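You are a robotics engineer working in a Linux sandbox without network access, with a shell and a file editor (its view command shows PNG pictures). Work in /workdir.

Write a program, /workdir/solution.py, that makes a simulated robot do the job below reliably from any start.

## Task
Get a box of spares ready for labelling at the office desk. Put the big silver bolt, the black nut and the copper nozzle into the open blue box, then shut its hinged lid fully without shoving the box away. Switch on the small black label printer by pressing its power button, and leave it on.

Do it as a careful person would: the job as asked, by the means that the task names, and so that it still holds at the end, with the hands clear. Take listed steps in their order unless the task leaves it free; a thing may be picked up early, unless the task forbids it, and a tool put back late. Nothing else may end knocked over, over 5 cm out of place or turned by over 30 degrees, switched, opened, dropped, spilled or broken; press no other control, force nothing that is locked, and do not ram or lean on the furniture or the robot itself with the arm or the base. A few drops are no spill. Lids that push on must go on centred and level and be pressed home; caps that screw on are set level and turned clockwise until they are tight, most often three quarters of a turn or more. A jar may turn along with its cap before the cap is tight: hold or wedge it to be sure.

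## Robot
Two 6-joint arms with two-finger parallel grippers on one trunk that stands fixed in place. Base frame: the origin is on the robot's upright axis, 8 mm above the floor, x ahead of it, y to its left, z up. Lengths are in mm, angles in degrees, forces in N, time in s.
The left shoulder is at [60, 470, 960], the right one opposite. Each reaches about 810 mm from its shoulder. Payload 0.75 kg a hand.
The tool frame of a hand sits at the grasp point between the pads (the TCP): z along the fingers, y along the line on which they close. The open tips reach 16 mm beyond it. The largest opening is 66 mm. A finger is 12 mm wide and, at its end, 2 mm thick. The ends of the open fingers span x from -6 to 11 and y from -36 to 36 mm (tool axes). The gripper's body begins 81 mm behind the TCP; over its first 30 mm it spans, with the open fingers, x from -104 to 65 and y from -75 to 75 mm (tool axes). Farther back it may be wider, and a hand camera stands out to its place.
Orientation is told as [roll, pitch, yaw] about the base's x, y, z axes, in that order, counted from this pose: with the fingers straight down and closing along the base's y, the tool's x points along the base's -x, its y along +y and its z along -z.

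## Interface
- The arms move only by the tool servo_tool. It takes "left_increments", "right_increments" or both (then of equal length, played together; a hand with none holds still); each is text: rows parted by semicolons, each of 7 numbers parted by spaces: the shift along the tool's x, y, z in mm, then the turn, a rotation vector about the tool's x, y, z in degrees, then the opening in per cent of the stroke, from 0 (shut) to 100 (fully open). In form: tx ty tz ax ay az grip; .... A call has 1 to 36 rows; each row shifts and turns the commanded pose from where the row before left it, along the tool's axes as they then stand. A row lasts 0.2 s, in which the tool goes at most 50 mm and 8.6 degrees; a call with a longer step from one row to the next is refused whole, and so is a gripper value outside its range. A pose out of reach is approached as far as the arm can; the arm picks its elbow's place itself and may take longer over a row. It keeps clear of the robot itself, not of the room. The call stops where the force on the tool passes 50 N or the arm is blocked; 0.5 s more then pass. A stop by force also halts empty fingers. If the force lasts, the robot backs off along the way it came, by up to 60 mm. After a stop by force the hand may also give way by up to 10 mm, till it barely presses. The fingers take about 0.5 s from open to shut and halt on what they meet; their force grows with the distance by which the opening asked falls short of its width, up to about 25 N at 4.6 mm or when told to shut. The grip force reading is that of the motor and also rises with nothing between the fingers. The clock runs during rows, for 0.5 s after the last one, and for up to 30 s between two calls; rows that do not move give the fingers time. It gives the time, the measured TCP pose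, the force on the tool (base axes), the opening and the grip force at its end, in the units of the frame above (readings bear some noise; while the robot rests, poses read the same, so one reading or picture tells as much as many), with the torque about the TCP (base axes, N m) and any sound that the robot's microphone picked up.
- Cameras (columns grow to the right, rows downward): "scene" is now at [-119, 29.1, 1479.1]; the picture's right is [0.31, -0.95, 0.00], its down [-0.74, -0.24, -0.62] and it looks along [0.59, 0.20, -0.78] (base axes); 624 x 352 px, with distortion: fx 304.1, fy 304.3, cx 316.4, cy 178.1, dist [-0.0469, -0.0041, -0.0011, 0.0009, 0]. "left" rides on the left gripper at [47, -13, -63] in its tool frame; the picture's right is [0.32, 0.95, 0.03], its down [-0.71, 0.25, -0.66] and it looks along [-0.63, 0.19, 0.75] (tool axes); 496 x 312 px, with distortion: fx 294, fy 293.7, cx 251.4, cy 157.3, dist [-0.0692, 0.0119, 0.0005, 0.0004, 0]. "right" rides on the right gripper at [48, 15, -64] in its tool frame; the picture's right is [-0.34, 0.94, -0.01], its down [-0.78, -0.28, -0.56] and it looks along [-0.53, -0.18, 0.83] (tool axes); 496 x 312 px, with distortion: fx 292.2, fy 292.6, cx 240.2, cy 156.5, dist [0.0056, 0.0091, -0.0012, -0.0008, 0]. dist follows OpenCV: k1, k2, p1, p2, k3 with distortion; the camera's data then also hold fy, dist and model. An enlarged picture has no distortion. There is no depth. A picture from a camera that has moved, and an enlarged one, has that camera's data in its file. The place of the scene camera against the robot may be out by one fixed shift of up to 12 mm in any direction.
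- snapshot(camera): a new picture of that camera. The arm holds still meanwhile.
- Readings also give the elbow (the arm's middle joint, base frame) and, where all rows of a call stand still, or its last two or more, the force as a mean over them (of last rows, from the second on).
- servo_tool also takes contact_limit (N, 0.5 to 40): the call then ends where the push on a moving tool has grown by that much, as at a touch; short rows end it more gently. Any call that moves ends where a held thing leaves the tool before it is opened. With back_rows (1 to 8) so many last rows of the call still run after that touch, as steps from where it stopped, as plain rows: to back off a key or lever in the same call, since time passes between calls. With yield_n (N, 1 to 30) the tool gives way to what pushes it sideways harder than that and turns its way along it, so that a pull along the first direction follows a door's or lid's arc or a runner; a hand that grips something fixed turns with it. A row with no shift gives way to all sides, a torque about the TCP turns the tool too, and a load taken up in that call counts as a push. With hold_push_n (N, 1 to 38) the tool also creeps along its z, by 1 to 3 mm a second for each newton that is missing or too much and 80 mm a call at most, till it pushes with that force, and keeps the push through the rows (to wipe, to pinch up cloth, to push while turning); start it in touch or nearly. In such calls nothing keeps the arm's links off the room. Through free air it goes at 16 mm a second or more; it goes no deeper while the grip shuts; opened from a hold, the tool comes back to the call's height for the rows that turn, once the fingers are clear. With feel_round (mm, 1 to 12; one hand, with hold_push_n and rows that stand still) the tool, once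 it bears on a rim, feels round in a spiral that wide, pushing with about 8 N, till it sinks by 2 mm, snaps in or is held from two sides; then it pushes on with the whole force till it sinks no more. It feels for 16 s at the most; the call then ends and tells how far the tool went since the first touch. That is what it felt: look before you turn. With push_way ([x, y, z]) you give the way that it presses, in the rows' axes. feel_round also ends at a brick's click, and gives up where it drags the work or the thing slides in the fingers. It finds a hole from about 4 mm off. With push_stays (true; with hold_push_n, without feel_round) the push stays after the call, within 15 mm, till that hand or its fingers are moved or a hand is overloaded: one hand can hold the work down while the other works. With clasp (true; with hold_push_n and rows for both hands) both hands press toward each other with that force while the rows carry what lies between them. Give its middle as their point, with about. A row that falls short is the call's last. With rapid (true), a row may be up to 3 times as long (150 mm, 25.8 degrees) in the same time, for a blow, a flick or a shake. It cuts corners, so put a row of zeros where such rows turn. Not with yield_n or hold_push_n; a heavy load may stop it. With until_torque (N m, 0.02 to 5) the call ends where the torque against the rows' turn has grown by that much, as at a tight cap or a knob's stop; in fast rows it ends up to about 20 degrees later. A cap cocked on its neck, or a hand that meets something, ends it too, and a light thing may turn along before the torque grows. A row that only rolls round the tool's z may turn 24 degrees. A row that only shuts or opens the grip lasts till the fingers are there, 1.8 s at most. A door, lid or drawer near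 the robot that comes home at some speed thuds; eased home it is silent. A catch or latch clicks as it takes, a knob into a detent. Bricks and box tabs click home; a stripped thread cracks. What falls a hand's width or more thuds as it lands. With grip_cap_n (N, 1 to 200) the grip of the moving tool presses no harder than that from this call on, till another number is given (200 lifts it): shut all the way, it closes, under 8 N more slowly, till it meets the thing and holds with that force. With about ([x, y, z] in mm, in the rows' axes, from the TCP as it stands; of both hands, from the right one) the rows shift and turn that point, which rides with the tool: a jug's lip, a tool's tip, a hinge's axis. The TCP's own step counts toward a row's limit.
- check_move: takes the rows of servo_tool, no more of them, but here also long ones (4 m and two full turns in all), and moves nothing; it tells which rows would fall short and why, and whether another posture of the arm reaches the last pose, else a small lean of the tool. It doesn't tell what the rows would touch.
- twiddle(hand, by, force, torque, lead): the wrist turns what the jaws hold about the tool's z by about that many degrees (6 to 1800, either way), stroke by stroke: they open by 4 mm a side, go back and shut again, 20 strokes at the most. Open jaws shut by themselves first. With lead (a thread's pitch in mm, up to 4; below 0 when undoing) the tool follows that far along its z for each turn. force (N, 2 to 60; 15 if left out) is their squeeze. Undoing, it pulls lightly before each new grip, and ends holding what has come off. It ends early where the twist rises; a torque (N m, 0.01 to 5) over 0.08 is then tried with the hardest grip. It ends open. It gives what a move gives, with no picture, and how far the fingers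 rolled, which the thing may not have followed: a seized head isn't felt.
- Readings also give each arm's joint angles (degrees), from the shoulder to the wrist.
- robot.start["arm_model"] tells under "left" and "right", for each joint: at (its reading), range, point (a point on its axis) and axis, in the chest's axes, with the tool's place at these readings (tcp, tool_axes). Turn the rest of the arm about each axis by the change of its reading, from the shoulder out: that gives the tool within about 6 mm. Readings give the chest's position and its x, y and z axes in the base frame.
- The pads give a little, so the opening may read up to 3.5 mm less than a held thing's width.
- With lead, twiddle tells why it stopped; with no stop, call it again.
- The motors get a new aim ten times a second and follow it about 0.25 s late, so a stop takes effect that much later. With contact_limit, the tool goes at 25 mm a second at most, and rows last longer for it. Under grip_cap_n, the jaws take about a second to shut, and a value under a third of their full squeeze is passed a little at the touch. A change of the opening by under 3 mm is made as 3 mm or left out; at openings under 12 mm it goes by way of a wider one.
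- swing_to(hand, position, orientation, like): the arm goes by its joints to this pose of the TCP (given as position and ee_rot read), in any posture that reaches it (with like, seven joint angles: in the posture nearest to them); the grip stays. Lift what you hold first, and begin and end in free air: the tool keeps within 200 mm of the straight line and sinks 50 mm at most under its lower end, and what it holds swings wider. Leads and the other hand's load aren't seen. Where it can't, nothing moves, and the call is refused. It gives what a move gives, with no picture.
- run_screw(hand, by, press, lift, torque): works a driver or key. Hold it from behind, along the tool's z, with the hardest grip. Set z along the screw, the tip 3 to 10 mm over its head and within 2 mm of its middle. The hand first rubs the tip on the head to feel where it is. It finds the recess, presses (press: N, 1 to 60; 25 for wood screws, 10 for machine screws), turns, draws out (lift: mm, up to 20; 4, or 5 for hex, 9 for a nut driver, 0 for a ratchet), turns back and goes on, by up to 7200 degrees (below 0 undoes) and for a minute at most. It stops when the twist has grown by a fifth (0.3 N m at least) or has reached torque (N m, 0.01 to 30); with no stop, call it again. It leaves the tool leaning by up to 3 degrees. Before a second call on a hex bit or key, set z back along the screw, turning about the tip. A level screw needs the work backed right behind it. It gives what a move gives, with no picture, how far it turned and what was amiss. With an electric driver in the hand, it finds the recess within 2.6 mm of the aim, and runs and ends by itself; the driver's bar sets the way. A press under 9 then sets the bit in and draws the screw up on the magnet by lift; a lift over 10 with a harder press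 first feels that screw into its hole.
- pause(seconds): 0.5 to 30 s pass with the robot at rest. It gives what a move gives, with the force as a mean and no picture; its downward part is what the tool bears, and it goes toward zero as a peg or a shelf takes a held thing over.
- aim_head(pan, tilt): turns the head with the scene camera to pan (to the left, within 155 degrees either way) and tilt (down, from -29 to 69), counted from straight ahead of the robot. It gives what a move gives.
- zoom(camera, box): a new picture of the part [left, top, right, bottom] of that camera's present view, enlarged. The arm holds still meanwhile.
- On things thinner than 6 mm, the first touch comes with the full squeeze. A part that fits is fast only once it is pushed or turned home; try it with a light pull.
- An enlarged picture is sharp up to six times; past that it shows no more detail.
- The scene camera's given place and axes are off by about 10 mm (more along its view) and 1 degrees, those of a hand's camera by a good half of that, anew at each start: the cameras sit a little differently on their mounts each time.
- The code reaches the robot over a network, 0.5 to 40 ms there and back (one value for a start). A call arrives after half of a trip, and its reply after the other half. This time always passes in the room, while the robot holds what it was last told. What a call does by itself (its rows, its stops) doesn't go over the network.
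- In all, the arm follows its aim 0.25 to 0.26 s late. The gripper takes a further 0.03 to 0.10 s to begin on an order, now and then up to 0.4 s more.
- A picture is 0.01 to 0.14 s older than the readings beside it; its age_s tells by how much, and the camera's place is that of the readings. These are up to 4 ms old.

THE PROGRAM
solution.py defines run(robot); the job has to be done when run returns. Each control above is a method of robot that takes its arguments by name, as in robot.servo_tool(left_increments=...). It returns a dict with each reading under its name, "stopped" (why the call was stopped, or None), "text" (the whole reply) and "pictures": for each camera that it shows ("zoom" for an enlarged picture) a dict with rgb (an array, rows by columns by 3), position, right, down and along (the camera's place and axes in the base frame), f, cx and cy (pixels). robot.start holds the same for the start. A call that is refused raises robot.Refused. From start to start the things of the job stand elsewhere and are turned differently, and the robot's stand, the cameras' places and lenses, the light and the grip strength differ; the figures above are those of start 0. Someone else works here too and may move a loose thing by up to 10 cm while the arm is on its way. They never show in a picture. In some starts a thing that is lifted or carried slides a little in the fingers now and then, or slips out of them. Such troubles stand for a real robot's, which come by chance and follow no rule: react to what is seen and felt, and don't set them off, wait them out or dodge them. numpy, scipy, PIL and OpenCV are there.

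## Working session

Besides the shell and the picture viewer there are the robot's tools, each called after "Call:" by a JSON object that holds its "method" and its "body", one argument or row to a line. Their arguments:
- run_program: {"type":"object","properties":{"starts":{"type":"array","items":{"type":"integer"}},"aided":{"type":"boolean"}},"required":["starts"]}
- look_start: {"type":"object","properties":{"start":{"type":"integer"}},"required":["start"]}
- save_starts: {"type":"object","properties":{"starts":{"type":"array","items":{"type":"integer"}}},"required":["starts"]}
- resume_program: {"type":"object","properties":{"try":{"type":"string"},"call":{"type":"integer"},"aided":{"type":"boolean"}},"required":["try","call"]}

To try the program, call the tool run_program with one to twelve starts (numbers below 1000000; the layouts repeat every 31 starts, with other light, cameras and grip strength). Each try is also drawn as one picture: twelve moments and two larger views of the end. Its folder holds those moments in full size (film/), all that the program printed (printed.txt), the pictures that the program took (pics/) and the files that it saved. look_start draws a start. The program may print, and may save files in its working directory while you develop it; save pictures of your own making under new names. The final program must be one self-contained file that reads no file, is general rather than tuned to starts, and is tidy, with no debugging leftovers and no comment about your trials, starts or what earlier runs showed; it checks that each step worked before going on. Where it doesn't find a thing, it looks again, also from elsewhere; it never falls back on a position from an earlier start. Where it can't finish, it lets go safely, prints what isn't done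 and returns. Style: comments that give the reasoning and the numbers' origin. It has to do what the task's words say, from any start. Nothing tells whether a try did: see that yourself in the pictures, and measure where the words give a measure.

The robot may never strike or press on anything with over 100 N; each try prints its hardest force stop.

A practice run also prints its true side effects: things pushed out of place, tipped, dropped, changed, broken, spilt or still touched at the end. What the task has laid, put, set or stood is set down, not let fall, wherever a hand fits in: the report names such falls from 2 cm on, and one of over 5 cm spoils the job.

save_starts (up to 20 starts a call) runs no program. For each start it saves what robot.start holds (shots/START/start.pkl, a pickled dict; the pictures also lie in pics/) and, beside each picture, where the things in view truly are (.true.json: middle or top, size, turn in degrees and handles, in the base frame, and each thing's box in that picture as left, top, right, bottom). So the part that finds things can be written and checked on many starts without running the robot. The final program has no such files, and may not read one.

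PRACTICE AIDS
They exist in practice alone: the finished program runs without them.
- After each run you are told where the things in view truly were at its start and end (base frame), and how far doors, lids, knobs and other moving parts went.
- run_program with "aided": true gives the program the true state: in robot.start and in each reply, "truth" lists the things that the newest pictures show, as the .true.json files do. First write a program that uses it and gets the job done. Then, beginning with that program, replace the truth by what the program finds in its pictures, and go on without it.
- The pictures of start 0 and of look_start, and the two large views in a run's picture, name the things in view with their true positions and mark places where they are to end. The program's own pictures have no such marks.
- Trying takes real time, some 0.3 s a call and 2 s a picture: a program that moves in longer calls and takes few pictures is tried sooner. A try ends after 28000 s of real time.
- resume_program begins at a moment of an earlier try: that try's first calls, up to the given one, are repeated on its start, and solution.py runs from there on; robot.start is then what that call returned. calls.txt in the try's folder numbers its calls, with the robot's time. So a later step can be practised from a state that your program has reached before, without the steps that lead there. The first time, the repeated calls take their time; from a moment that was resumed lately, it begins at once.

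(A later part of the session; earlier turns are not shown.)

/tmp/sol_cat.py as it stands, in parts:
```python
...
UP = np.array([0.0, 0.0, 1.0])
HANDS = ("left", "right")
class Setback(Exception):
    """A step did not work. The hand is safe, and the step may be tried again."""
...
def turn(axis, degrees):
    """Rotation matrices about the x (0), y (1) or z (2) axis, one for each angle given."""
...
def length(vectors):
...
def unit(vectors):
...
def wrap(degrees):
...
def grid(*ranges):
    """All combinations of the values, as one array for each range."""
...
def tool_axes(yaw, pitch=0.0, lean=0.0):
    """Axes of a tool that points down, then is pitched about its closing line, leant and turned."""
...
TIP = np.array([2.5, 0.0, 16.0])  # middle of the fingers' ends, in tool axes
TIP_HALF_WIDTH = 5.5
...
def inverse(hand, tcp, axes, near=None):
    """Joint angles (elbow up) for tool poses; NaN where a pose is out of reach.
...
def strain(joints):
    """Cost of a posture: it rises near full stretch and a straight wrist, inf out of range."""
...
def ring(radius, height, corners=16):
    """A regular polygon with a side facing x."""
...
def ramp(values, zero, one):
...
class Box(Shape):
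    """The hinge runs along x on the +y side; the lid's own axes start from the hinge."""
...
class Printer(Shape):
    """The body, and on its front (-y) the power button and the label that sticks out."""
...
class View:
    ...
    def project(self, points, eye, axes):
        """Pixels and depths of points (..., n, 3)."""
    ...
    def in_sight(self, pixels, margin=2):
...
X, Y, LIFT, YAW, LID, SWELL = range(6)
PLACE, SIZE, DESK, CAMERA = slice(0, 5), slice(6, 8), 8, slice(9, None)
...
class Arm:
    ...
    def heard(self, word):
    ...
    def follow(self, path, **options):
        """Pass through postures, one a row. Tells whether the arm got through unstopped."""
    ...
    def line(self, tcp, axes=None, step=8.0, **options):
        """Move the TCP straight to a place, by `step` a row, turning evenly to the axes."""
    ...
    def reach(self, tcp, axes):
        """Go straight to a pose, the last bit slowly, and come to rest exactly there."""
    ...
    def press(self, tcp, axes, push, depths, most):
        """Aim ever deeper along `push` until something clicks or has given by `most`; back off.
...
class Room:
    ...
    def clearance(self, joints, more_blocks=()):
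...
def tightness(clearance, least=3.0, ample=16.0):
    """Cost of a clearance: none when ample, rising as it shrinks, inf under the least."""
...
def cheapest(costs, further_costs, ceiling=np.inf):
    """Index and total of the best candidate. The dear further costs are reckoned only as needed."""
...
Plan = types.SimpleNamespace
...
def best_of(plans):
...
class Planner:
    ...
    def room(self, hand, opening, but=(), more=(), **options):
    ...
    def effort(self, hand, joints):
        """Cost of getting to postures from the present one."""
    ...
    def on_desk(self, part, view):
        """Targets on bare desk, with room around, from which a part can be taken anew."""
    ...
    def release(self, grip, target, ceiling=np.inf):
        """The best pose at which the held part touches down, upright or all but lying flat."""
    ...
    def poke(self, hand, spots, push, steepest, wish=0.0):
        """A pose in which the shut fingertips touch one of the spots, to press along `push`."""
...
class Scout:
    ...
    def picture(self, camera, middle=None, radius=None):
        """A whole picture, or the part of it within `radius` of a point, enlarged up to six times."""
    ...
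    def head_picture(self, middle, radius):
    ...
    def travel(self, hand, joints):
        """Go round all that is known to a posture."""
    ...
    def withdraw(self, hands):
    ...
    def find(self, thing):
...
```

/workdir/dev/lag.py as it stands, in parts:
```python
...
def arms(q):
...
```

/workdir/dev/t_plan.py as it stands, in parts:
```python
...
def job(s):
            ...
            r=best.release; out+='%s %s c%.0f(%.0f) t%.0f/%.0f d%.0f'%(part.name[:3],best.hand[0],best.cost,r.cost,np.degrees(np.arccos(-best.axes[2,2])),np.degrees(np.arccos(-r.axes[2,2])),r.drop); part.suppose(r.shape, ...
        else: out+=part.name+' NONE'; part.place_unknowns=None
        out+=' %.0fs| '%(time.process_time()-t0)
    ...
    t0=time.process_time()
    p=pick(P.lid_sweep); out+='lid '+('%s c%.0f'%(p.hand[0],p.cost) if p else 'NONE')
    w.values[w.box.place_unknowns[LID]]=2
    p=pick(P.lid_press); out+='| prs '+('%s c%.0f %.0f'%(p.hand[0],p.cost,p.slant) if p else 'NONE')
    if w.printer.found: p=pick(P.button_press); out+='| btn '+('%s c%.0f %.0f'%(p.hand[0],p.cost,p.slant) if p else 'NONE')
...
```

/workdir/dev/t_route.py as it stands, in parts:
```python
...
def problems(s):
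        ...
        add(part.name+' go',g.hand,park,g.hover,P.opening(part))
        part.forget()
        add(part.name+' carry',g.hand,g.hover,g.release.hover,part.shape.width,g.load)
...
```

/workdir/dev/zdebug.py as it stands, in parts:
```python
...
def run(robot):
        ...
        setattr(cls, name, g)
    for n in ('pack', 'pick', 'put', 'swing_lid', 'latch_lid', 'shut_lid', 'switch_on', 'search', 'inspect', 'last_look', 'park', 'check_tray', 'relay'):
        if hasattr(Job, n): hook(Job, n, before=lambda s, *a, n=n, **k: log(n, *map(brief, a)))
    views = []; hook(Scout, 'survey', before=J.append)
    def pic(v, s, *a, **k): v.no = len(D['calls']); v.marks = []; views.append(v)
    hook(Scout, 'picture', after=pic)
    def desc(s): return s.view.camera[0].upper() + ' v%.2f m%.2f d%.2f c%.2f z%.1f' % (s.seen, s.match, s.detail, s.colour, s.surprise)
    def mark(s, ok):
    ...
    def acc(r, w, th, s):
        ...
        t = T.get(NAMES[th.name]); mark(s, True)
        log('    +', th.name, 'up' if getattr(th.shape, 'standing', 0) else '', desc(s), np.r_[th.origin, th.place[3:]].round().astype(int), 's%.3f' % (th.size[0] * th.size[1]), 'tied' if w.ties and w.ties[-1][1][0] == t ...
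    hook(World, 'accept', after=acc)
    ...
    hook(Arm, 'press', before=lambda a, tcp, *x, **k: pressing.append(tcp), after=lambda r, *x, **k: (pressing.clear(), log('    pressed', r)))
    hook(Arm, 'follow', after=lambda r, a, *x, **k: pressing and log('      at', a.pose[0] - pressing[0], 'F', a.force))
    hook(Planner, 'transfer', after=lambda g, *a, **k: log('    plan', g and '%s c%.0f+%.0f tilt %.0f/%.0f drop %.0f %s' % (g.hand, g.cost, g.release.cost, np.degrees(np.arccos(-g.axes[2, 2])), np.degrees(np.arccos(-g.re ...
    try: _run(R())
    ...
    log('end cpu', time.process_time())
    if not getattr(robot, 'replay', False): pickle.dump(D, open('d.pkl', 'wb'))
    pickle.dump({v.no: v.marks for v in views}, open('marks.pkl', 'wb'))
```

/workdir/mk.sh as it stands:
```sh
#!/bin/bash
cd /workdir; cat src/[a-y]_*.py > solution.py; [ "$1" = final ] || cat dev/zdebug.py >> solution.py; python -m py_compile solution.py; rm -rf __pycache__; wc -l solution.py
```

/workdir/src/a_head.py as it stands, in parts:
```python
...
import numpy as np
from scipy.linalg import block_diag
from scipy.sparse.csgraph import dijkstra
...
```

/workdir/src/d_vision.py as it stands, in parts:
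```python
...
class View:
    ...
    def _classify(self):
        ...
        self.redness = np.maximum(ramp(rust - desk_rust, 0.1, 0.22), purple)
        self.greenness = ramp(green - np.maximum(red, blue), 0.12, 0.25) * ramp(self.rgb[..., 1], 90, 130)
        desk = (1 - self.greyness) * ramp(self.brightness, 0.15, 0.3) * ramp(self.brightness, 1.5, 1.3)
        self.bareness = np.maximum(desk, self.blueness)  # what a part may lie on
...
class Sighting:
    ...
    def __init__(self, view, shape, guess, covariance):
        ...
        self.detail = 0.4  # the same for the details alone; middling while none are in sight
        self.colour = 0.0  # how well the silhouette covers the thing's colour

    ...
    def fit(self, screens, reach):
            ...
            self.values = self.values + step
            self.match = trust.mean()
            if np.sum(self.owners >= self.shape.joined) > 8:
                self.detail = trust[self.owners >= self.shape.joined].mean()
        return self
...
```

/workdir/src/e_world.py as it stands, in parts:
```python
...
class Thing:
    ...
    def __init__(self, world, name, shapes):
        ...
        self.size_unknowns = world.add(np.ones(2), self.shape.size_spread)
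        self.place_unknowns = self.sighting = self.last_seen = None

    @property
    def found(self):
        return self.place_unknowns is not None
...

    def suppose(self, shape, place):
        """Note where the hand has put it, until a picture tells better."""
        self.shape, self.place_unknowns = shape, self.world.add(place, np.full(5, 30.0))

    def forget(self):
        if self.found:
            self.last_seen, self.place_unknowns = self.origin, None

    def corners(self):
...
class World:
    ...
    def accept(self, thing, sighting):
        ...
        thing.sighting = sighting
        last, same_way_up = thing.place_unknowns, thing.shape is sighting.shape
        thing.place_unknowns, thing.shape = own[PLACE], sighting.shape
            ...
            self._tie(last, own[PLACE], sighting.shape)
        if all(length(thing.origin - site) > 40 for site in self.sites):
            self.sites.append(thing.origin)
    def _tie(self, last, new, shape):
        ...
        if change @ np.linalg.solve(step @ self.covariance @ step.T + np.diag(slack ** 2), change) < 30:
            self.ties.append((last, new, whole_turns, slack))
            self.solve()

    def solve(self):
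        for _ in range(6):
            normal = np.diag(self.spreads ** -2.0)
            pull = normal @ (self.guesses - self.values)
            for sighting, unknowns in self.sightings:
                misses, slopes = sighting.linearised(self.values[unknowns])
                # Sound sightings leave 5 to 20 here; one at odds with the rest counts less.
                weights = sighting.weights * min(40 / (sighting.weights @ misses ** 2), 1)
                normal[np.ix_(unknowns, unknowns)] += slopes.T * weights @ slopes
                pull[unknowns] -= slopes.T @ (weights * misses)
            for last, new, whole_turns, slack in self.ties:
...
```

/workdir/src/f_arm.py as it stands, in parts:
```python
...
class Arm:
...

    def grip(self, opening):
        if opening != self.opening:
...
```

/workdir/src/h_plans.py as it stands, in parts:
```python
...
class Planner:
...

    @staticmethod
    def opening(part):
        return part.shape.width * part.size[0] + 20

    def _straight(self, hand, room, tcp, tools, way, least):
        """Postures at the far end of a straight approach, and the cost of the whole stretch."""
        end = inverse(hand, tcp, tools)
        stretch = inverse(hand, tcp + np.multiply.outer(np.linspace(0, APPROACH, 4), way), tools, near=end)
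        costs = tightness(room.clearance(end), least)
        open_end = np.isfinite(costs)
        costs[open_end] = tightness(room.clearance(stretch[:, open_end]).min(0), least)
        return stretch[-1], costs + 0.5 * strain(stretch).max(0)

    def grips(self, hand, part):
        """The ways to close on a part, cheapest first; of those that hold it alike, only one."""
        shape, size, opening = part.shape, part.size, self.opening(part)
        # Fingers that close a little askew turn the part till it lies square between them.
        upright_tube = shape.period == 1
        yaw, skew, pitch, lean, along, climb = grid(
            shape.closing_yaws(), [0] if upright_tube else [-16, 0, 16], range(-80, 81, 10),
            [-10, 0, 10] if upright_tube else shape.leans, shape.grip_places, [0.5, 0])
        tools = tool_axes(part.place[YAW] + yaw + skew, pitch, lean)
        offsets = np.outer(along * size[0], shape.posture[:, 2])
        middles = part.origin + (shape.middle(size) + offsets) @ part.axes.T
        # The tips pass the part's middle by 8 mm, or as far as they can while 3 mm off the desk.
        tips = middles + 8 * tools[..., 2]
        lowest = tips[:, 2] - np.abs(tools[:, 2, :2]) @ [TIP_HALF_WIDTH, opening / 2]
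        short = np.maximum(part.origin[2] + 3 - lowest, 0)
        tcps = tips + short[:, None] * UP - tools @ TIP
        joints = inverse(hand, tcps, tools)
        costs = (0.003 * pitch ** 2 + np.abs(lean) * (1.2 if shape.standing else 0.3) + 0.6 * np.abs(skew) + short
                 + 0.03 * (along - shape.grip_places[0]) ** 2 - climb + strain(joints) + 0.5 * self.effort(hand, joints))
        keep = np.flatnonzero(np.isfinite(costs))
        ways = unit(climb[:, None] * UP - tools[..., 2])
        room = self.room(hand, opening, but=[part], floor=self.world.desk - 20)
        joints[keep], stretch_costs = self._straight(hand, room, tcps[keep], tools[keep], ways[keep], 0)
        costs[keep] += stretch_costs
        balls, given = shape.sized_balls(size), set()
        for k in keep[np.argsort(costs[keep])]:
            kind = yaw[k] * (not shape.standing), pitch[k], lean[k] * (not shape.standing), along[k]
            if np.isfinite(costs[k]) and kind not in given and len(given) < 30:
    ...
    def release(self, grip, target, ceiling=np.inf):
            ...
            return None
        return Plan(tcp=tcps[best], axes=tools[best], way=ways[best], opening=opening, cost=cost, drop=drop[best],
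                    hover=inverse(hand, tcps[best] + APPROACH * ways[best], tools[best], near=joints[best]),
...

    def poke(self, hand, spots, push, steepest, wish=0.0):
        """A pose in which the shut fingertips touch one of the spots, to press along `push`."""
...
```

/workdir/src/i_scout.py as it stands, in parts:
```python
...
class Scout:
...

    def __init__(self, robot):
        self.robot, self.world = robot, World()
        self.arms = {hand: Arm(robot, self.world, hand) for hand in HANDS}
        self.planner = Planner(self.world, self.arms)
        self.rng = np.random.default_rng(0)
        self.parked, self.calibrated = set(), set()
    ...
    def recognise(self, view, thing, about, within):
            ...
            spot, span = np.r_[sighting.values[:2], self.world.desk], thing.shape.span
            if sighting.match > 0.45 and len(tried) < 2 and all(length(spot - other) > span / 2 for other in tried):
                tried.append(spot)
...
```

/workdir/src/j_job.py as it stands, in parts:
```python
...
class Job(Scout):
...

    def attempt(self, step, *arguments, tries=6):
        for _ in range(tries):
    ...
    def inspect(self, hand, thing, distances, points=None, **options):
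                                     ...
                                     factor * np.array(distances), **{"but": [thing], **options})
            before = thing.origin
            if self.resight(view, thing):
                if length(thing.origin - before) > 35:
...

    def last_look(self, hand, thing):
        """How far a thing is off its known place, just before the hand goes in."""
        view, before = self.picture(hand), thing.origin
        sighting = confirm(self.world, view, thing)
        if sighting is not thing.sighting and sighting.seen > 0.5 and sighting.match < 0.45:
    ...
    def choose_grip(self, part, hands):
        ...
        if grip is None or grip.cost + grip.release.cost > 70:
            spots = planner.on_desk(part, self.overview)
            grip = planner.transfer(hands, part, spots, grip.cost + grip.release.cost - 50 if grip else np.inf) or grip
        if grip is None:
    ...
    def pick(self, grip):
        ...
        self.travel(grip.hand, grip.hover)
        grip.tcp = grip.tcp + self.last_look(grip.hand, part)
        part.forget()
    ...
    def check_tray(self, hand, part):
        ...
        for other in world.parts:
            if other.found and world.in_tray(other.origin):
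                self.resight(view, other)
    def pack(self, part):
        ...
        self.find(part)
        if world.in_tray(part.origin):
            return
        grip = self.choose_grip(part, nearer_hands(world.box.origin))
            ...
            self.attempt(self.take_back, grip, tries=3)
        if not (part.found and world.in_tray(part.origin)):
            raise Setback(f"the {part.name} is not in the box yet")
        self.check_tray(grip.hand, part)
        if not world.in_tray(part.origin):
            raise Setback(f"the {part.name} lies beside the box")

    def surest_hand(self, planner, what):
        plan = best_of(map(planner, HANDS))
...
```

```bash
cd /workdir && cat > dev/ed.py <<'EOF'
def sub(name, *pairs):
    f = f'/workdir/{name}' if '/' in name else __import__('glob').glob(f'/workdir/src/{name}*.py')[0]
    s = open(f).read()
    for a, b in zip(pairs[::2], pairs[1::2]):
        if isinstance(a, tuple):
            assert s.count(a[0]) == 1, (s.count(a[0]), a[0])
            i = s.index(a[0]); j = s.index(a[1], i) if a[1] else len(s)
            s = s[:i] + b + s[j:]
        else:
            assert s.count(a) == 1, (s.count(a), a)
            s = s.replace(a, b)
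    open(f, 'w').write(s)
EOF
cd dev && python - <<'EOF'
from ed import sub
sub('d_',
"        self.greenness = ramp(green - np.maximum(red, blue), 0.12, 0.25) * ramp(self.rgb[..., 1], 90, 130)\n","        self.greenness = green - (red + blue) / 2\n",
"        self.colour = 0.0  # how well","        self.worst = 0.0   # the same for the direction of outline that matches least\n        self.colour = 0.0  # how well",
"            self.match = trust.mean()\n","""            self.match = trust.mean()
            self.worst = eigvalsh(self.normals.T * trust @ self.normals, self.normals.T @ self.normals + np.eye(2))[0]
""")
sub('a_',"import block_diag","import block_diag, eigvalsh")
sub('f_',
"    def grip(self, opening):",'''    def tap(self, tcp, axes, way, depths):
        """Strike ever deeper along `way` until something clicks; back off.

        At about 100 mm a second, a light thing's own inertia holds it against the finger.
        """
        self.sounds.clear()
        for depth in depths:
            if self.heard("click") or not self.reach(tcp - 18 * way, axes):
                break
            # The arm trails by more than a row, so the aim has to dwell at the far end.
            stroke = inverse(self.hand, tcp + np.outer([depth, depth, depth, -25], way), axes, near=self.joints)
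            if np.isnan(stroke).any() or not self.follow(stroke):
                break
        self.line(tcp - 28 * way, axes)
        return self.heard("click")

    def grip(self, opening):''')
sub('e_',
"        self.place_unknowns = self.sighting = self.last_seen = None\n","        self.place_unknowns = self.sighting = self.last_seen = None\n        self.found = self.in_tray = False\n",
("    @property\n    def found(self):","    @property\n    def place(self)"),"",
"        self.shape, self.place_unknowns = shape, self.world.add(place, np.full(5, 30.0))\n","        self.locate(shape, self.world.add(place, np.full(5, 30.0)))\n",
"    def suppose(self, shape, place):",'''    def locate(self, shape, place_unknowns):
        self.shape, self.place_unknowns, self.found = shape, place_unknowns, True
        self.in_tray = isinstance(shape, Part) and self.world.in_tray(self.origin)

    def suppose(self, shape, place):''',
"            self.last_seen, self.place_unknowns = self.origin, None\n","            self.last_seen, self.found, self.in_tray = self.origin, False, False\n",
("        last, same_way_up = thing.place_unknowns","        if all(length(thing.origin - site)"),'''        last, new = thing.place_unknowns, own[PLACE]
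        untouched = thing.found and thing.shape is sighting.shape
        self.solve()
        thing.locate(sighting.shape, new)
        if thing is self.fingers:
            return
        stayed = untouched and self._tie(last, new, sighting.shape)
        if thing is self.box and last is not None and not stayed:
            self._move_contents(self.values[last], self.values[new])
''',
"""            self.ties.append((last, new, whole_turns, slack))
            self.solve()
""",'''            self.ties.append((last, new, whole_turns, slack))
            self.solve()
            return True
        return False

    def _move_contents(self, last, new):
        """What lies in the box goes along with it."""
        twist = wrap(2 * (new[YAW] - last[YAW])) / 2
        for part in self.parts:
            if part.in_tray:
                spot = new[:3] + turn(2, twist) @ (part.place[:3] - last[:3])
                part.suppose(part.shape, np.r_[spot, part.place[YAW] + twist, 0])
''')
sub('h_',
("    def poke(self",None),'''    def poke(self, hand, spots, push, steepest, back):
        """A pose in which the shut fingertips touch one of the spots, to press along `push`.

        `back` leads from there to where the hand waits beforehand.
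        """
        yaw, pitch, lean, spot = grid(range(0, 360, 15), range(-90, 91, 10), range(-60, 61, 15), range(len(spots)))
        tools = tool_axes(yaw, pitch, lean)
        slant = np.degrees(np.arccos(np.clip(tools[..., 2] @ push, -1, 1)))
        # Aslant, a corner of the tips touches first.
        corner = TIP + np.clip(4 * push @ tools, -1, 1) * [TIP_HALF_WIDTH - 1, 1.5, 0]
        tcps = spots[spot.astype(int)] - (tools @ corner[..., None])[..., 0]
        joints = inverse(hand, tcps, tools)
        hovers = inverse(hand, tcps + back, tools, near=joints)
        costs = (np.where(slant < steepest, 0.006 * slant ** 2, np.inf) + strain(joints) + 0.5 * strain(hovers)
                 + 1.5 * spot + 0.5 * self.effort(hand, joints))
        whole, body = self.room(hand, 0.0), self.room(hand, 0.0, fingers=())
        best, cost = cheapest(costs, lambda batch: tightness(whole.clearance(hovers[batch]), 8, 16)
                              + tightness(body.clearance(joints[batch]), 12, 24))
        if best is None:
            return None
        return Plan(hand=hand, tcp=tcps[best], axes=tools[best], hover=hovers[best], back=back, cost=cost)

    def lid_press(self, hand):
        """Over the latch, as near to the front as the lid's top is flat. The lid may stand ajar."""
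        box = self.world.box
        on_lid = np.array([(x, 19 - Box.LID_WIDTH, Box.LID_DEPTH) for x in (0, -30, 30, -60, 60)])
        shut, ajar = (box.origin + (on_lid @ turn(0, angle) + Box.HINGE) * box.size[0] @ box.axes.T
                      for angle in (0.0, box.place[LID]))
        return self.poke(hand, shut, -UP, 62, ajar[0] - shut[0] + 22 * box.axes @ (UP @ turn(0, box.place[LID])))

    def button_press(self, hand):
        """The finger comes down at 30 degrees, so that it also holds the printer to the desk."""
        printer = self.world.printer
        button, push = printer.origin + printer.axes @ Printer.BUTTON * printer.size[0], printer.axes[:, 1]
        return self.poke(hand, button[None], push, 68, 15 * UP - 25 * push)

''', ", cost=cost, drop=drop[best],",", cost=cost,")
sub('i_',"if sighting.match > 0.45 and len(tried) < 2","if sighting.match > 0.45 and sighting.colour > 0 and len(tried) < 2")
sub('j_',
"    def attempt(self, step",'''    def __init__(self, robot):
        super().__init__(robot)
        self.overview = None  # a picture of the desk, for finding bare spots on it

    def attempt(self, step''',
"            spots = planner.on_desk(part, self.overview)\n",'''            if self.overview is None:
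                self.withdraw(HANDS)
                self.overview = self.head_picture(self.world.box.origin, 450)
            spots = planner.on_desk(part, self.overview)
''',
"    def last_look(self, hand, thing):","    def last_look(self, view, thing):",
"        view, before = self.picture(hand), thing.origin\n","        before = thing.origin\n",
"self.last_look(grip.hand, part)","self.last_look(self.picture(grip.hand), part)",
"if other.found and world.in_tray(other.origin):","if other.in_tray:",
"        if world.in_tray(part.origin):\n            return","        if part.in_tray:\n            return",
"        if not (part.found and world.in_tray(part.origin)):","        if not part.in_tray:",
"        if not world.in_tray(part.origin):","        if not part.in_tray:",
("    def surest_hand(self",None),'''    @staticmethod
    def best_plan(planner, hands, what):
        plan = best_of(map(planner, hands))
        if plan is None:
            raise Setback(f"there is no way to get at the {what}")
        return plan

    def swing_lid(self):
        box = self.world.box
        hand = self.best_plan(self.planner.lid_sweep, HANDS, "lid").hand
        self.inspect(hand, box, (300, 380))
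        plan, arm = self.best_plan(self.planner.lid_sweep, [hand], "lid"), self.arms[hand]
        self.travel(hand, plan.path[0])
        self.check_box(hand)
        arm.follow([posture for a, b in zip(plan.path, plan.path[1:]) for posture in np.linspace(a, b, 3)[1:]])
        box.suppose(box.shape, np.r_[box.place[:LID], 2.5])
        self.inspect(hand, box, (300, 380), floor=200)

    def shut_lid(self):
        box = self.world.box
        self.find(box)
        if box.place[LID] > 60:
            self.swing_lid()
        if box.place[LID] > 60:
            raise Setback("the lid still stands open")
        hand = self.best_plan(self.planner.lid_press, HANDS, "lid").hand
        if box.sighting.view.camera != hand:
            self.inspect(hand, box, (300, 380))
        plan, arm = self.best_plan(self.planner.lid_press, [hand], "lid"), self.arms[hand]
        arm.grip(0.0)
        self.travel(hand, plan.hover)
        self.check_box(hand)
        clicked = arm.press(plan.tcp, plan.axes, -UP, np.arange(-8, 45, 3), 8)
        self.inspect(hand, box, (300, 380), facing=unit(0.6 * UP - box.axes[:, 1]))
        if box.place[LID] > (2.0 if clicked else 1.0):
            raise Setback("the lid is not latched")

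    def lamp_is_lit(self, hand, **options):
        """Look at the printer's front from near by, which also tells just where its button is."""
        printer = self.world.printer
        lamp, around = (Printer.LAMP + np.vstack([ring(radius, 0) for radius in radii]) @ turn(0, 90.0)
                        for radii in ((2, 4, 6, 8), (20,)))
        front = np.vstack([around, [(x, Printer.FRONT, z) for x in (-64, 0, 64) for z in (45, 130)]])
        view = self.inspect(hand, printer, (230, 290), points=printer.origin + front @ printer.axes.T,
                            facing=unit(0.4 * UP - printer.axes[:, 1]), **options)

        def greenness(spots):
            pixels = view.project(printer.origin + spots @ printer.axes.T, *self.world.camera(view))[0]
            if printer.sighting.detail < 0.6 or view.in_sight(pixels).mean() < 0.6:
                raise Setback("the printer's front is not in sight")
            column, row = np.round(pixels[view.in_sight(pixels)]).astype(int).T
            return view.greenness[row, column]

        self.green = np.percentile(greenness(lamp), 80) - np.median(greenness(around))
        return self.green > 0.2

    def switch_on(self):
        printer = self.world.printer
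        self.find(printer)
        plan = self.best_plan(self.planner.button_press, HANDS, "printer's button")
        hand, arm = plan.hand, self.arms[plan.hand]
        if printer.sighting.view.camera != hand:
            self.inspect(hand, printer, (320, 400), facing=unit(UP - printer.axes[:, 1]), floor=100)
        if self.lamp_is_lit(hand, wish=lambda joints: 0.1 * length(joints - plan.hover)):
            return
        plan = self.best_plan(self.planner.button_press, [hand], "printer's button")
        arm.grip(0.0)
        self.travel(hand, plan.hover)
        self.picture(hand)
        self.last_look(self.head_picture(printer.origin + 65 * UP, 160), printer)
        arm.tap(plan.tcp, plan.axes, -unit(plan.back), (8, 10, 12, 15))
        if not self.lamp_is_lit(hand):
            raise Setback("the printer's lamp is dark")


def run(robot):
    job = Job(robot)
    job.survey()
    for thing in job.world.things:
        job.attempt(job.find, thing, tries=1)
    if all([job.attempt(job.pack, part, tries=5) for part in job.world.parts]):
        job.attempt(job.shut_lid, tries=3)
    job.attempt(job.switch_on, tries=3)
    job.attempt(job.withdraw, HANDS)
''')
sub('f_',"self.reach(tcp - 18 * way, axes)","self.reach(tcp - 20 * way, axes)","[depth, depth, depth, -25]","[depth, depth, depth, -28]")
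sub('dev/zdebug.py',
"' v%.2f m%.2f d%.2f c%.2f z%.1f' % (s.seen, s.match, s.detail, s.colour, s.surprise)","' v%.2f m%.2f w%.2f d%.2f c%.2f z%.1f' % (s.seen, s.match, s.worst, s.detail, s.colour, s.surprise)",
"np.r_[th.origin, th.place[3:]].round().astype(int),","np.r_[th.origin, th.place[3]].round().astype(int), 'lid %.1f/%.1f' % (s.values[LID], th.place[LID]) if th.name == 'box' else '',",
"%.0f/%.0f drop %.0f %s'","%.0f/%.0f %s %s'","g.release.drop,","'up' if g.release.shape.standing else 'lying',",
"    if not getattr(robot, 'replay', False): pickle.dump(D, open('d.pkl', 'wb'))\n","""    w = J[0].world
    D['world'] = dict(values=w.values, guesses=w.guesses, spreads=w.spreads, covariance=np.float32(w.covariance))
    D['views'] = [dict(no=v.no, camera=v.camera, readings=v.readings, unknowns=v.unknowns, screens=v.screens, T=v.T, unhidden=np.packbits(v.unhidden)) for v in views]
    pickle.dump(D, open('state.pkl', 'wb'))
""",
"v.marks = []; views.append(v)","v.marks = []; v.T = dict(T); views.append(v)",
"    hook(Arm, 'follow', after","    hook(Arm, 'tap', after=lambda r, *x, **k: log('    tapped', r))\n    hook(Arm, 'follow', after",
"'switch_on', 'search',","'switch_on', 'search', 'take_back',")
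sub('dev/t_plan.py',"part.place_unknowns=None","part.forget()")
import re
s=open('t_plan.py').read().replace("'%s c%.0f %.0f'%(p.hand[0],p.cost,p.slant)","'%s c%.0f'%(p.hand[0],p.cost)"); open('t_plan.py','w').write(s)
EOF
cd .. && bash mk.sh && grep -n "lids = " src/e_world.py
```

```text
2125 solution.py
250:        solids = self.shape.solids(self.thing.size, lid)[:self.shape.joined]
259:    lids = [thing.place[LID]] if thing.found else [105.0, 70.0] if thing is world.box else [0.0]
```

```bash
cd /workdir/dev && python - <<'EOF'
from ed import sub
sub('e_',"    lids = [thing.place[LID]] if thing.found else [105.0, 70.0] if thing is world.box else [0.0]\n",
"""    if thing is not world.box:
        lids = [0.0]
    elif thing.found:
        lids = [thing.place[LID]]
    else:
        lids = [105.0, 70.0] if thing.last_seen is None else [105.0, 70.0, 35.0, 2.0]
""")
EOF
cd .. && bash mk.sh
```

```text
2130 solution.py
```

Call:
{"method": "run_program", "body": {
  "starts": [24,1,0,2,3,5,6,7],
  "aided": true
}}

```text
start 24: the program ran to its end; ended at 401 s after 230 calls; force stops 0; side effects: none; picture: runs/021_start24/film.png
truly, at the start (base frame, mm): hex bolt middle [509.0, -119.0, 764.0], turned -132.0 degrees; lunch box middle [591.0, 53.0, 770.0], turned -63.0 degrees; hex nut middle [304.0, 124.0, 756.0], turned 177.0 degrees; gas nozzle middle [580.0, -201.0, 780.0], turned -122.0 degrees; lunch box lid middle [694.0, 105.0, 861.0], turned to 105.0 degrees (shut 0.0, open 105.0); label printer power button middle [711.0, -237.0, 831.0], slid to -0.0 (shut 0.0, open 2.0); delivery note middle [308.0, 289.0, 749.0], its own corners [[180.0, 288.0, 748.0], [266.0, 168.0, 748.0], [436.0, 291.0, 748.0], [350.0, 411.0, 748.0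]], 100% lying open
truly, at the end (base frame, mm): hex bolt middle [588.0, 97.0, 769.0], turned 89.0 degrees; lunch box middle [591.0, 53.0, 770.0], turned -63.0 degrees; hex nut middle [541.0, 72.0, 761.0], turned 134.0 degrees; gas nozzle middle [595.0, 8.0, 784.0], turned -169.0 degrees; lunch box lid middle [694.0, 106.0, 861.0], turned to 105.0 degrees (shut 0.0, open 105.0); label printer power button middle [713.0, -237.0, 831.0], slid to -0.0 (shut 0.0, open 2.0)
truly, parts that move: lunch box lid turns from 0 (shut) to 105 (open) degrees: 105 at the start, 105 to 105 on the way, 105 at the end; label printer power button slides from 0 (shut) to 2 (open) mm: -0 at the start, -0 to -0 on the way, -0 at the end
Setback: the bolt is not in the box yet
Setback: the box seemed out of place
Setback: the box seemed out of place
Setback: the box seemed out of place

start 1: the program ran to its end; ended at 359 s after 260 calls; force stops 1, the hardest at 58 N; side effects: none; picture: runs/021_start1/film.png
truly, at the start (base frame, mm): hex bolt middle [372.0, 42.0, 759.0], turned -127.0 degrees; lunch box middle [490.0, 217.0, 763.0], turned 137.0 degrees; hex nut middle [352.0, 296.0, 750.0], turned 171.0 degrees; gas nozzle middle [470.0, 83.0, 770.0], turned -111.0 degrees; lunch box lid middle [416.0, 137.0, 849.0], turned to 105.0 degrees (shut 0.0, open 105.0); label printer power button middle [624.0, -161.0, 825.0], slid to -0.0 (shut 0.0, open 2.0); label printer middle [669.0, -79.0, 807.0], turned -51.0 degrees; delivery note middle [132.0, 390.0, 743.0], its own corners [[4.0, 375.0, 742.0], [103.0, 265.0, 742.0], [259.0, 405.0, 742.0], [161.0, 515.0, 742.0]], 100% lying open
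truly, at the end (base frame, mm): lunch box middle [494.0, 216.0, 763.0], turned 137.0 degrees; hex nut middle [499.0, 165.0, 754.0], turned 121.0 degrees; lunch box lid middle [496.0, 218.0, 807.0], turned to -0.0 degrees (shut 0.0, open 105.0); label printer power button middle [629.0, -158.0, 825.0], slid to -0.0 (shut 0.0, open 2.0)
truly, parts that move: lunch box lid turns from 0 (shut) to 105 (open) degrees: 105 at the start, -0 to 105 on the way, -0 at the end; label printer power button slides from 0 (shut) to 2 (open) mm: -0 at the start, -0 to -0 on the way, -0 at the end
Setback: the lid is not latched
Setback: the lid is not latched

start 0: the program ran to its end; ended at 336 s after 219 calls; force stops 0; side effects: none; picture: runs/021_start0/film.png
truly, at the start (base frame, mm): hex bolt middle [362.0, 55.0, 757.0], turned 60.0 degrees; lunch box middle [585.0, 162.0, 764.0], turned -29.0 degrees; hex nut middle [322.0, 218.0, 749.0], turned -108.0 degrees; gas nozzle middle [541.0, 6.0, 770.0], turned -118.0 degrees; lunch box lid middle [641.0, 264.0, 856.0], turned to 105.0 degrees (shut 0.0, open 105.0); label printer power button middle [584.0, -62.0, 825.0], slid to -0.0 (shut 0.0, open 2.0); delivery note middle [190.0, 395.0, 743.0], its own corners [[62.0, 393.0, 742.0], [148.0, 273.0, 742.0], [318.0, 396.0, 742.0], [232.0, 516.0, 742.0]], 100% lying open
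truly, at the end (base frame, mm): hex bolt middle [557.0, 196.0, 761.0], turned 119.0 degrees; lunch box middle [585.0, 162.0, 764.0], turned -29.0 degrees; hex nut middle [636.0, 155.0, 754.0], turned -75.0 degrees; gas nozzle middle [636.0, 115.0, 774.0], turned -126.0 degrees; lunch box lid middle [584.0, 160.0, 812.0], turned to -0.0 degrees (shut 0.0, open 105.0); label printer power button middle [586.0, -65.0, 825.0], slid to -0.0 (shut 0.0, open 2.0)
truly, parts that move: lunch box lid turns from 0 (shut) to 105 (open) degrees: 105 at the start, -0 to 105 on the way, -0 at the end; label printer power button slides from 0 (shut) to 2 (open) mm: -0 at the start, -0 to -0 on the way, -0 at the end
Setback: the box seemed out of place
Setback: the box seemed out of place
Setback: the box seemed out of place
Setback: the nozzle is not in the box yet
Setback: the box seemed out of place

start 2: the program ran to its end; ended at 241 s after 163 calls; force stops 0; side effects: none; picture: runs/021_start2/film.png
truly, at the start (base frame, mm): hex bolt middle [275.0, 171.0, 768.0], turned 78.0 degrees; lunch box middle [503.0, 226.0, 774.0], turned -73.0 degrees; hex nut middle [264.0, 279.0, 760.0], turned 172.0 degrees; gas nozzle middle [438.0, 31.0, 783.0], turned 82.0 degrees; lunch box lid middle [608.0, 257.0, 860.0], turned to 105.0 degrees (shut 0.0, open 105.0); label printer power button middle [547.0, 6.0, 836.0], slid to -0.0 (shut 0.0, open 2.0); delivery note middle [188.0, 417.0, 753.0], its own corners [[60.0, 402.0, 753.0], [159.0, 292.0, 753.0], [315.0, 432.0, 753.0], [216.0, 542.0, 753.0]], 100% lying open; stack of paper middle [398.0, 619.0, 765.0], turned -130.0 degrees; label printer middle [640.0, -3.0, 818.0], turned -117.0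 degrees
truly, at the end (base frame, mm): hex bolt middle [490.0, 221.0, 772.0], turned 106.0 degrees; lunch box middle [505.0, 225.0, 774.0], turned -73.0 degrees; gas nozzle middle [546.0, 197.0, 787.0], turned 99.0 degrees; lunch box lid middle [503.0, 224.0, 818.0], turned to -0.0 degrees (shut 0.0, open 105.0); label printer power button middle [549.0, -1.0, 836.0], slid to -0.0 (shut 0.0, open 2.0)
truly, parts that move: lunch box lid turns from 0 (shut) to 105 (open) degrees: 105 at the start, -0 to 105 on the way, -0 at the end; label printer power button slides from 0 (shut) to 2 (open) mm: -0 at the start, -0 to -0 on the way, -0 at the end

start 3: the program ran to its end; ended at 221 s after 128 calls; force stops 0; side effects: none; picture: runs/021_start3/film.png
truly, at the start (base frame, mm): hex bolt middle [454.0, -10.0, 772.0], turned -62.0 degrees; lunch box middle [597.0, 156.0, 775.0], turned -166.0 degrees; hex nut middle [303.0, 218.0, 763.0], turned 168.0 degrees; gas nozzle middle [513.0, -53.0, 784.0], turned -133.0 degrees; lunch box lid middle [624.0, 54.0, 859.0], turned to 105.0 degrees (shut 0.0, open 105.0); label printer power button middle [738.0, -244.0, 838.0], slid to -0.0 (shut 0.0, open 2.0); delivery note middle [255.0, 386.0, 756.0], its own corners [[127.0, 387.0, 755.0], [211.0, 266.0, 755.0], [383.0, 386.0, 755.0], [299.0, 507.0, 755.0]], 100% lying open
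truly, at the end (base frame, mm): hex bolt middle [499.0, 78.0, 772.0], turned -62.0 degrees; lunch box middle [597.0, 156.0, 775.0], turned -166.0 degrees; hex nut middle [557.0, 160.0, 766.0], turned 165.0 degrees; gas nozzle middle [640.0, 145.0, 769.0], turned 75.0 degrees; lunch box lid middle [624.0, 54.0, 859.0], turned to 105.0 degrees (shut 0.0, open 105.0); label printer power button middle [742.0, -242.0, 838.0], slid to -0.0 (shut 0.0, open 2.0)
truly, parts that move: lunch box lid turns from 0 (shut) to 105 (open) degrees: 105 at the start, 105 to 105 on the way, 105 at the end; label printer power button slides from 0 (shut) to 2 (open) mm: -0 at the start, -0 to -0 on the way, -0 at the end
Setback: the bolt is not where it was
Setback: there is no way to take the bolt
Setback: there is no way to take the bolt
Setback: there is no way to take the bolt
Setback: there is no way to take the bolt

start 5: the program ran to its end; ended at 286 s after 163 calls; force stops 0; side effects: none; picture: runs/021_start5/film.png
truly, at the start (base frame, mm): hex bolt middle [470.0, -16.0, 771.0], turned 133.0 degrees; lunch box middle [462.0, 229.0, 777.0], turned 122.0 degrees; hex nut middle [424.0, 61.0, 764.0], turned 81.0 degrees; gas nozzle middle [517.0, 80.0, 788.0], turned -38.0 degrees; lunch box lid middle [372.0, 172.0, 861.0], turned to 105.0 degrees (shut 0.0, open 105.0); label printer power button middle [667.0, -161.0, 839.0], slid to -0.0 (shut 0.0, open 2.0); delivery note middle [212.0, 371.0, 757.0], its own corners [[85.0, 355.0, 756.0], [184.0, 246.0, 756.0], [339.0, 387.0, 756.0], [240.0, 496.0, 756.0]], 100% lying open
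truly, at the end (base frame, mm): hex bolt middle [453.0, 226.0, 774.0], turned 108.0 degrees; lunch box middle [462.0, 231.0, 777.0], turned 123.0 degrees; hex nut middle [509.0, 214.0, 768.0], turned 92.0 degrees; gas nozzle middle [441.0, 294.0, 771.0], turned 113.0 degrees; lunch box lid middle [464.0, 232.0, 820.0], turned to -0.0 degrees (shut 0.0, open 105.0); label printer power button middle [667.0, -161.0, 839.0], slid to -0.0 (shut 0.0, open 2.0)
truly, parts that move: lunch box lid turns from 0 (shut) to 105 (open) degrees: 105 at the start, -0 to 105 on the way, -0 at the end; label printer power button slides from 0 (shut) to 2 (open) mm: -0 at the start, -0 to -0 on the way, -0 at the end
Setback: the nut has been moved
Setback: the right hand finds no place to look from
Setback: there is no way to get at the printer's button
Setback: there is no way to get at the printer's button

start 6: the program ran to its end; ended at 224 s after 151 calls; force stops 0; side effects: none; picture: runs/021_start6/film.png
truly, at the start (base frame, mm): hex bolt middle [362.0, 172.0, 769.0], turned -167.0 degrees; lunch box middle [453.0, 313.0, 775.0], turned -30.0 degrees; hex nut middle [290.0, 359.0, 760.0], turned 103.0 degrees; gas nozzle middle [492.0, 16.0, 783.0], turned 35.0 degrees; lunch box lid middle [512.0, 416.0, 869.0], turned to 105.0 degrees (shut 0.0, open 105.0); label printer power button middle [528.0, -85.0, 835.0], slid to -0.0 (shut 0.0, open 2.0); label printer middle [618.0, -57.0, 817.0], turned -95.0 degrees; stack of paper middle [446.0, 631.0, 764.0], turned -132.0 degrees; delivery note middle [168.0, 428.0, 753.0], its own corners [[40.0, 417.0, 752.0], [135.0, 304.0, 752.0], [296.0, 439.0, 752.0], [201.0, 552.0, 752.0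]], 100% lying open
truly, at the end (base frame, mm): hex bolt middle [472.0, 343.0, 773.0], turned 146.0 degrees; lunch box middle [453.0, 313.0, 775.0], turned -30.0 degrees; gas nozzle middle [481.0, 276.0, 787.0], turned 108.0 degrees; lunch box lid middle [452.0, 310.0, 824.0], turned to -0.0 degrees (shut 0.0, open 105.0); label printer power button middle [530.0, -88.0, 835.0], slid to -0.0 (shut 0.0, open 2.0)
truly, parts that move: lunch box lid turns from 0 (shut) to 105 (open) degrees: 105 at the start, -0 to 105 on the way, -0 at the end; label printer power button slides from 0 (shut) to 2 (open) mm: -0 at the start, -0 to -0 on the way, -0 at the end

start 7: the program ran to its end; ended at 285 s after 195 calls; force stops 0; side effects: none; picture: runs/021_start7/film.png
truly, at the start (base frame, mm): hex bolt middle [287.0, 162.0, 764.0], turned -120.0 degrees; lunch box middle [511.0, 258.0, 770.0], turned 37.0 degrees; hex nut middle [268.0, 239.0, 758.0], turned 89.0 degrees; gas nozzle middle [498.0, 10.0, 779.0], turned 52.0 degrees; lunch box lid middle [449.0, 340.0, 851.0], turned to 105.0 degrees (shut 0.0, open 105.0); label printer power button middle [615.0, -130.0, 833.0], slid to -0.0 (shut 0.0, open 2.0); delivery note middle [206.0, 418.0, 751.0], its own corners [[78.0, 405.0, 750.0], [175.0, 294.0, 750.0], [333.0, 432.0, 750.0], [236.0, 543.0, 750.0]], 100% lying open
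truly, at the end (base frame, mm): lunch box middle [511.0, 258.0, 770.0], turned 37.0 degrees; gas nozzle middle [550.0, 307.0, 782.0], turned 127.0 degrees; lunch box lid middle [512.0, 256.0, 812.0], turned to -0.0 degrees (shut 0.0, open 105.0); label printer power button middle [619.0, -128.0, 833.0], slid to -0.0 (shut 0.0, open 2.0)
truly, parts that move: lunch box lid turns from 0 (shut) to 105 (open) degrees: 105 at the start, -0 to 105 on the way, -0 at the end; label printer power button slides from 0 (shut) to 2 (open) mm: -0 at the start, -0 to -0 on the way, -0 at the end
Setback: the bolt has been moved
```

```bash
cd /workdir; for s in 24 1 0 2 3 5 6 7; do echo == $s; grep -E "lamp|EVENT|pressed|tapped|SETB|astray .* True|lid -?[0-9]\." runs/021_start$s/log.txt | sed -E 's/ +/ /g; s/v[01]\.[0-9]+ m.*\] lid/lid/; s/ s[01]\.[0-9]+ .*//' | cut -c1-110 | tr '\n' ';'; echo; done
```

```text
== 24
 57 85 SETBACK in pack the bolt is not in the box yet;168 290 astray left True 0.086;173 301 SETBACK in swing_lid the box seemed out of place;184 316 astray left True 0.098;189 326 SETBACK in swing_lid the box seemed out of place;196 339 astray left True 0.077;201 349 SETBACK in swing_lid the box seemed out of place;211 375 lamp False 0.003957344;222 385 EVENT servo_tool None click;223 386 tapped True;227 389 lamp True 0.34024966;
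== 1
139 222 + box L lid 3.5/3.5;152 233 EVENT servo_tool None click;153 234 pressed True;156 237 + box L lid 1.2/3.1;156 237 SETBACK in shut_lid the lid is not latched;183 259 pressed False;188 264 + box L lid 0.3/1.3;188 264 SETBACK in shut_lid the lid is not latched;210 282 EVENT servo_tool stopped in row 1 (left hand): the force on the tool passed its limit at 58 N (the rea;211 283 pressed False;215 287 + box L lid 0.4/0.8;223 310 + box R lid 0.6/0.5;226 317 + box R lid -0.6/0.1;229 321 + box R lid -0.6/-0.1;238 331 lamp False 0.0069059376;249 341 EVENT servo_tool None click;250 342 tapped True;256 347 lamp True 0.25036484;
== 0
 95 152 astray left True 0.060;100 157 SETBACK in put the box seemed out of place;105 163 astray left True 0.062;108 168 SETBACK in put the box seemed out of place;110 172 astray left True 0.061;114 176 SETBACK in put the box seemed out of place;121 187 SETBACK in pack the nozzle is not in the box yet;148 238 astray left True 0.060;152 244 SETBACK in put the box seemed out of place;182 288 + box L lid 2.6/2.6;193 298 EVENT servo_tool None click;194 300 pressed True;198 304 + box L lid -0.3/0.7;203 311 lamp False -0.007939432;211 318 EVENT servo_tool None click;212 319 tapped True;215 322 lamp True 0.35715696;
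== 2
122 190 + box L lid 2.8/2.8;137 203 EVENT servo_tool None click;138 205 pressed True;141 208 + box L lid 0.4/1.6;146 215 lamp False 0.01539886;153 222 EVENT servo_tool None click;154 223 tapped True;158 227 lamp True 0.49506634;
== 3
 37 63 SETBACK in inspect the bolt is not where it was; 46 79 SETBACK in pack there is no way to take the bolt; 46 79 SETBACK in pack there is no way to take the bolt; 46 79 SETBACK in pack there is no way to take the bolt; 46 79 SETBACK in pack there is no way to take the bolt;113 198 lamp False 0.017758608;121 206 EVENT servo_tool None click;122 206 tapped True;125 209 lamp True 0.2847795;
== 5
 58 102 SETBACK in last_look the nut has been moved;116 211 + box L lid 3.9/3.9;136 227 EVENT servo_tool None click;137 228 pressed True;143 237 + box L lid 0.2/1.1;150 258 + box R lid -1.8/-0.1;161 278 SETBACK in inspect the right hand finds no place to look from;161 278 SETBACK in switch_on there is no way to get at the printer's button;161 278 SETBACK in switch_on there is no way to get at the printer's button;
== 6
115 174 + box L lid 3.0/3.0;124 182 EVENT servo_tool None click;125 184 pressed True;129 189 + box L lid 0.6/1.9;136 199 lamp False -0.013694524;142 205 EVENT servo_tool None click;143 206 tapped True;146 209 lamp True 0.47495896;
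== 7
 30 58 SETBACK in inspect the bolt has been moved;129 187 + box L lid 3.2/3.2;151 205 EVENT servo_tool None click;152 206 pressed True;157 211 + box L lid 0.7/1.9;167 240 + box R lid 1.3/1.4;169 246 + box R lid 0.7/0.9;172 250 + box R lid 1.4/1.0;176 258 lamp False -0.007164526;186 267 EVENT servo_tool None click;187 268 tapped True;191 272 lamp True 0.3284928;
```

```bash
cd /workdir && awk '$1>=143' runs/021_start5/log.txt | cut -c1-170; grep -m3 "printer" runs/021_start5/log.txt | cut -c1-170; awk '$1>=25 && $1<=50' runs/021_start3/log.txt | cut -c1-170; python dev/show.py 3 24:168,184 0:95 3:37..46 5:158..161
```

```text
143   237     + box  L v1.00 m0.83 w0.74 d0.40 c0.60 z1.6 [458 227 758 121] lid 0.2/1.1 s0.957 tied err [-4.2 -4.1  2. ]
143   237 switch_on
143   237 inspect right printer 
143   237 park left  
150   258     ? box R v1.00 m0.88 w0.80 d0.40 c0.88 z1.8 [458.4 231.  482.3] | R v1.00 m0.88 w0.80 d0.40 c0.88 z1.8 [458.4 231.  482.3] |
150   258     + box  R v1.00 m0.88 w0.80 d0.40 c0.88 z1.8 [460 231 758 482] lid -1.8/-0.1 s0.958 tied err [-1.7 -0.5  1.8]
152   265     + box  R v1.00 m0.69 w0.50 d0.40 c0.81 z0.5 [446 233 758 496] lid -13.9/-13.9 s0.958 new err [-16.3   2.3   1.7]
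154   269     + box  R v1.00 m0.74 w0.68 d0.40 c0.86 z3.5 [432 236 758 485] lid -26.1/-26.0 s0.957 new err [-30.4   5.4   1.9]
154   269     - nut R v0.34 m0.00 w0.00 d0.40 c-0.02 z0.0
157   274     - printer R v0.86 m0.10 w0.05 d0.07 c0.21 z0.4
157   274     ? printer R v1.00 m0.59 w0.51 d0.88 c0.73 z3.0 [714.2 -79.2 287.2] | R v1.00 m0.59 w0.50 d0.88 c0.73 z3.0 [714.2 -79.2 647.2] |
161   278     - printer R v1.00 m0.12 w0.07 d0.20 c-0.05 z0.4
161   278     ? printer R v1.00 m0.93 w0.91 d0.92 c0.75 z5.3 [726.9 -77.2 287.9] | R v1.00 m0.94 w0.87 d0.40 c0.73 z4.8 [717.8 -76.9 468.2] |
161   278     + printer  R v1.00 m0.94 w0.87 d0.40 c0.73 z4.8 [743 -99 757 465]  s0.998 tied err [1.4 5.2 1.4]
161   278 inspect right printer 
161   278   SETBACK in inspect the right hand finds no place to look from
161   278 switch_on
161   278   SETBACK in switch_on there is no way to get at the printer's button
161   278 switch_on
161   278   SETBACK in switch_on there is no way to get at the printer's button
161   278 park right  
163   286 end cpu 51.854937776
 13    20     ? printer S v0.81 m0.89 w0.83 d0.96 c0.62 z0.9 [ 728.1 -108.3  285. ] | S v0.81 m0.89 w0.83 d0.96 c0.62 z0.9 [ 727.8 -108.1  285. ] |
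 14    20     ? printer S v0.88 m0.96 w0.94 d0.99 c0.61 z1.1 [ 723.3 -107.4  284.9] | S v0.88 m0.93 w0.88 d0.40 c0.61 z1.1 [ 723.4 -107.6  104.9] |
 14    20     + printer  S v0.88 m0.96 w0.94 d0.99 c0.61 z1.1 [ 723 -107  766  285]  s1.001 new 
 27    49     + box  L v0.91 m0.95 w0.88 d0.40 c0.77 z0.4 [594 163 752 195] lid 104.2/104.7 s0.948 tied err [-2.8  7.  -2.6]
 27    49     - printer L v0.24 m0.99 w0.20 d0.40 c0.00 z0.1
 29    52     + box  L v1.00 m0.92 w0.89 d0.40 c0.88 z0.4 [595 163 753 195] lid 105.1/104.8 s0.949 tied err [-2.3  6.9 -2. ]
 29    52     - printer L v0.32 m0.89 w0.65 d0.40 c0.54 z0.1
 29    52     + bolt  L v0.87 m0.89 w0.81 d0.40 c0.49 z0.3 [453  -4 753 118]  s1.048 tied err [-1.   6.3 -1.8]
 29    52     + nut up L v1.00 m0.78 w0.71 d0.90 c0.65 z0.4 [300 224 753 196]  s1.006 tied err [-3.   5.6 -2. ]
 29    52     + nozzle up L v0.86 m0.90 w0.75 d0.40 c0.77 z0.9 [512 -48 754   6]  s0.996 tied err [-1.3  5.4 -1. ]
 29    52    TRUTH hex bolt [454.0, -10.0, 772.0] -> [499.0, 78.0, 772.0] yaw -62.0 tilt 0 
 32    58     - bolt L v1.00 m0.15 w0.13 d0.13 c-0.52 z0.2
 32    58     ? bolt L v0.38 m0.90 w0.70 d0.40 c0.24 z1.8 [501.1  82.7 118.9] | L v0.33 m0.89 w0.19 d0.40 c0.18 z0.8 [495.8  90.4 478.8] |
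 37    63     - bolt L v1.00 m0.13 w0.09 d0.20 c-0.51 z0.3
 37    63     ? bolt L v0.59 m0.97 w0.83 d0.40 c0.22 z1.8 [497.7  83.7 118.8] | L v1.00 m0.59 w0.28 d0.40 c0.01 z0.3 [ 423.8 -271.6  177.5] |
 37    63   SETBACK in inspect the bolt is not where it was
 37    63 pack bolt
 38    63     ? bolt S v0.85 m0.36 w0.17 d0.40 c0.10 z0.6 [ 399.1 -196.8  219.9] | S v0.93 m0.27 w0.05 d0.00 c0.31 z0.4 [ 542.  -225.1  492.5] |
 38    63 search bolt  
 38    63 park left  
 42    78 park right  
 44    79     ? bolt S v1.00 m0.84 w0.72 d0.40 c0.59 z0.5 [498.5  84.9 119.2] | S v1.00 m0.84 w0.72 d0.40 c0.59 z0.4 [498.5  84.9 479.2] |
 45    79     ? bolt S v1.00 m0.91 w0.86 d0.90 c0.58 z0.2 [498.5  84.7 119.2] | S v1.00 m0.91 w0.86 d0.90 c0.58 z0.2 [498.5  84.7 479.2] |
 45    79     + bolt  S v1.00 m0.91 w0.86 d0.90 c0.58 z0.2 [498  85 754 119]  s1.048 new err [-0.5  6.7 -1.3]
 45    79     plan None
 46    79     plan None
 46    79   SETBACK in pack there is no way to take the bolt
 46    79 pack bolt
 46    79     plan None
 46    79     plan None
 46    79   SETBACK in pack there is no way to take the bolt
 46    79 pack bolt
 46    79     plan None
 46    79     plan None
 46    79   SETBACK in pack there is no way to take the bolt
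 46    79 pack bolt
 46    79     plan None
 46    79     plan None
 46    79   SETBACK in pack there is no way to take the bolt
 46    79 pack nut
 46    79     plan left c6+6 tilt 0/10 up [ 555.  168.    3. -165.    0.]
 46    79 inspect left nut 
 50    91     + nut up L v1.00 m0.94 w0.88 d0.99 c0.78 z0.6 [299 221 756 198]  s1.004 tied err [-4.1  3.5  0.8]
 50    91     plan left c3+6 tilt 0/10 up [ 553.  166.    3. -165.    0.]
 50    91 pick nut
```

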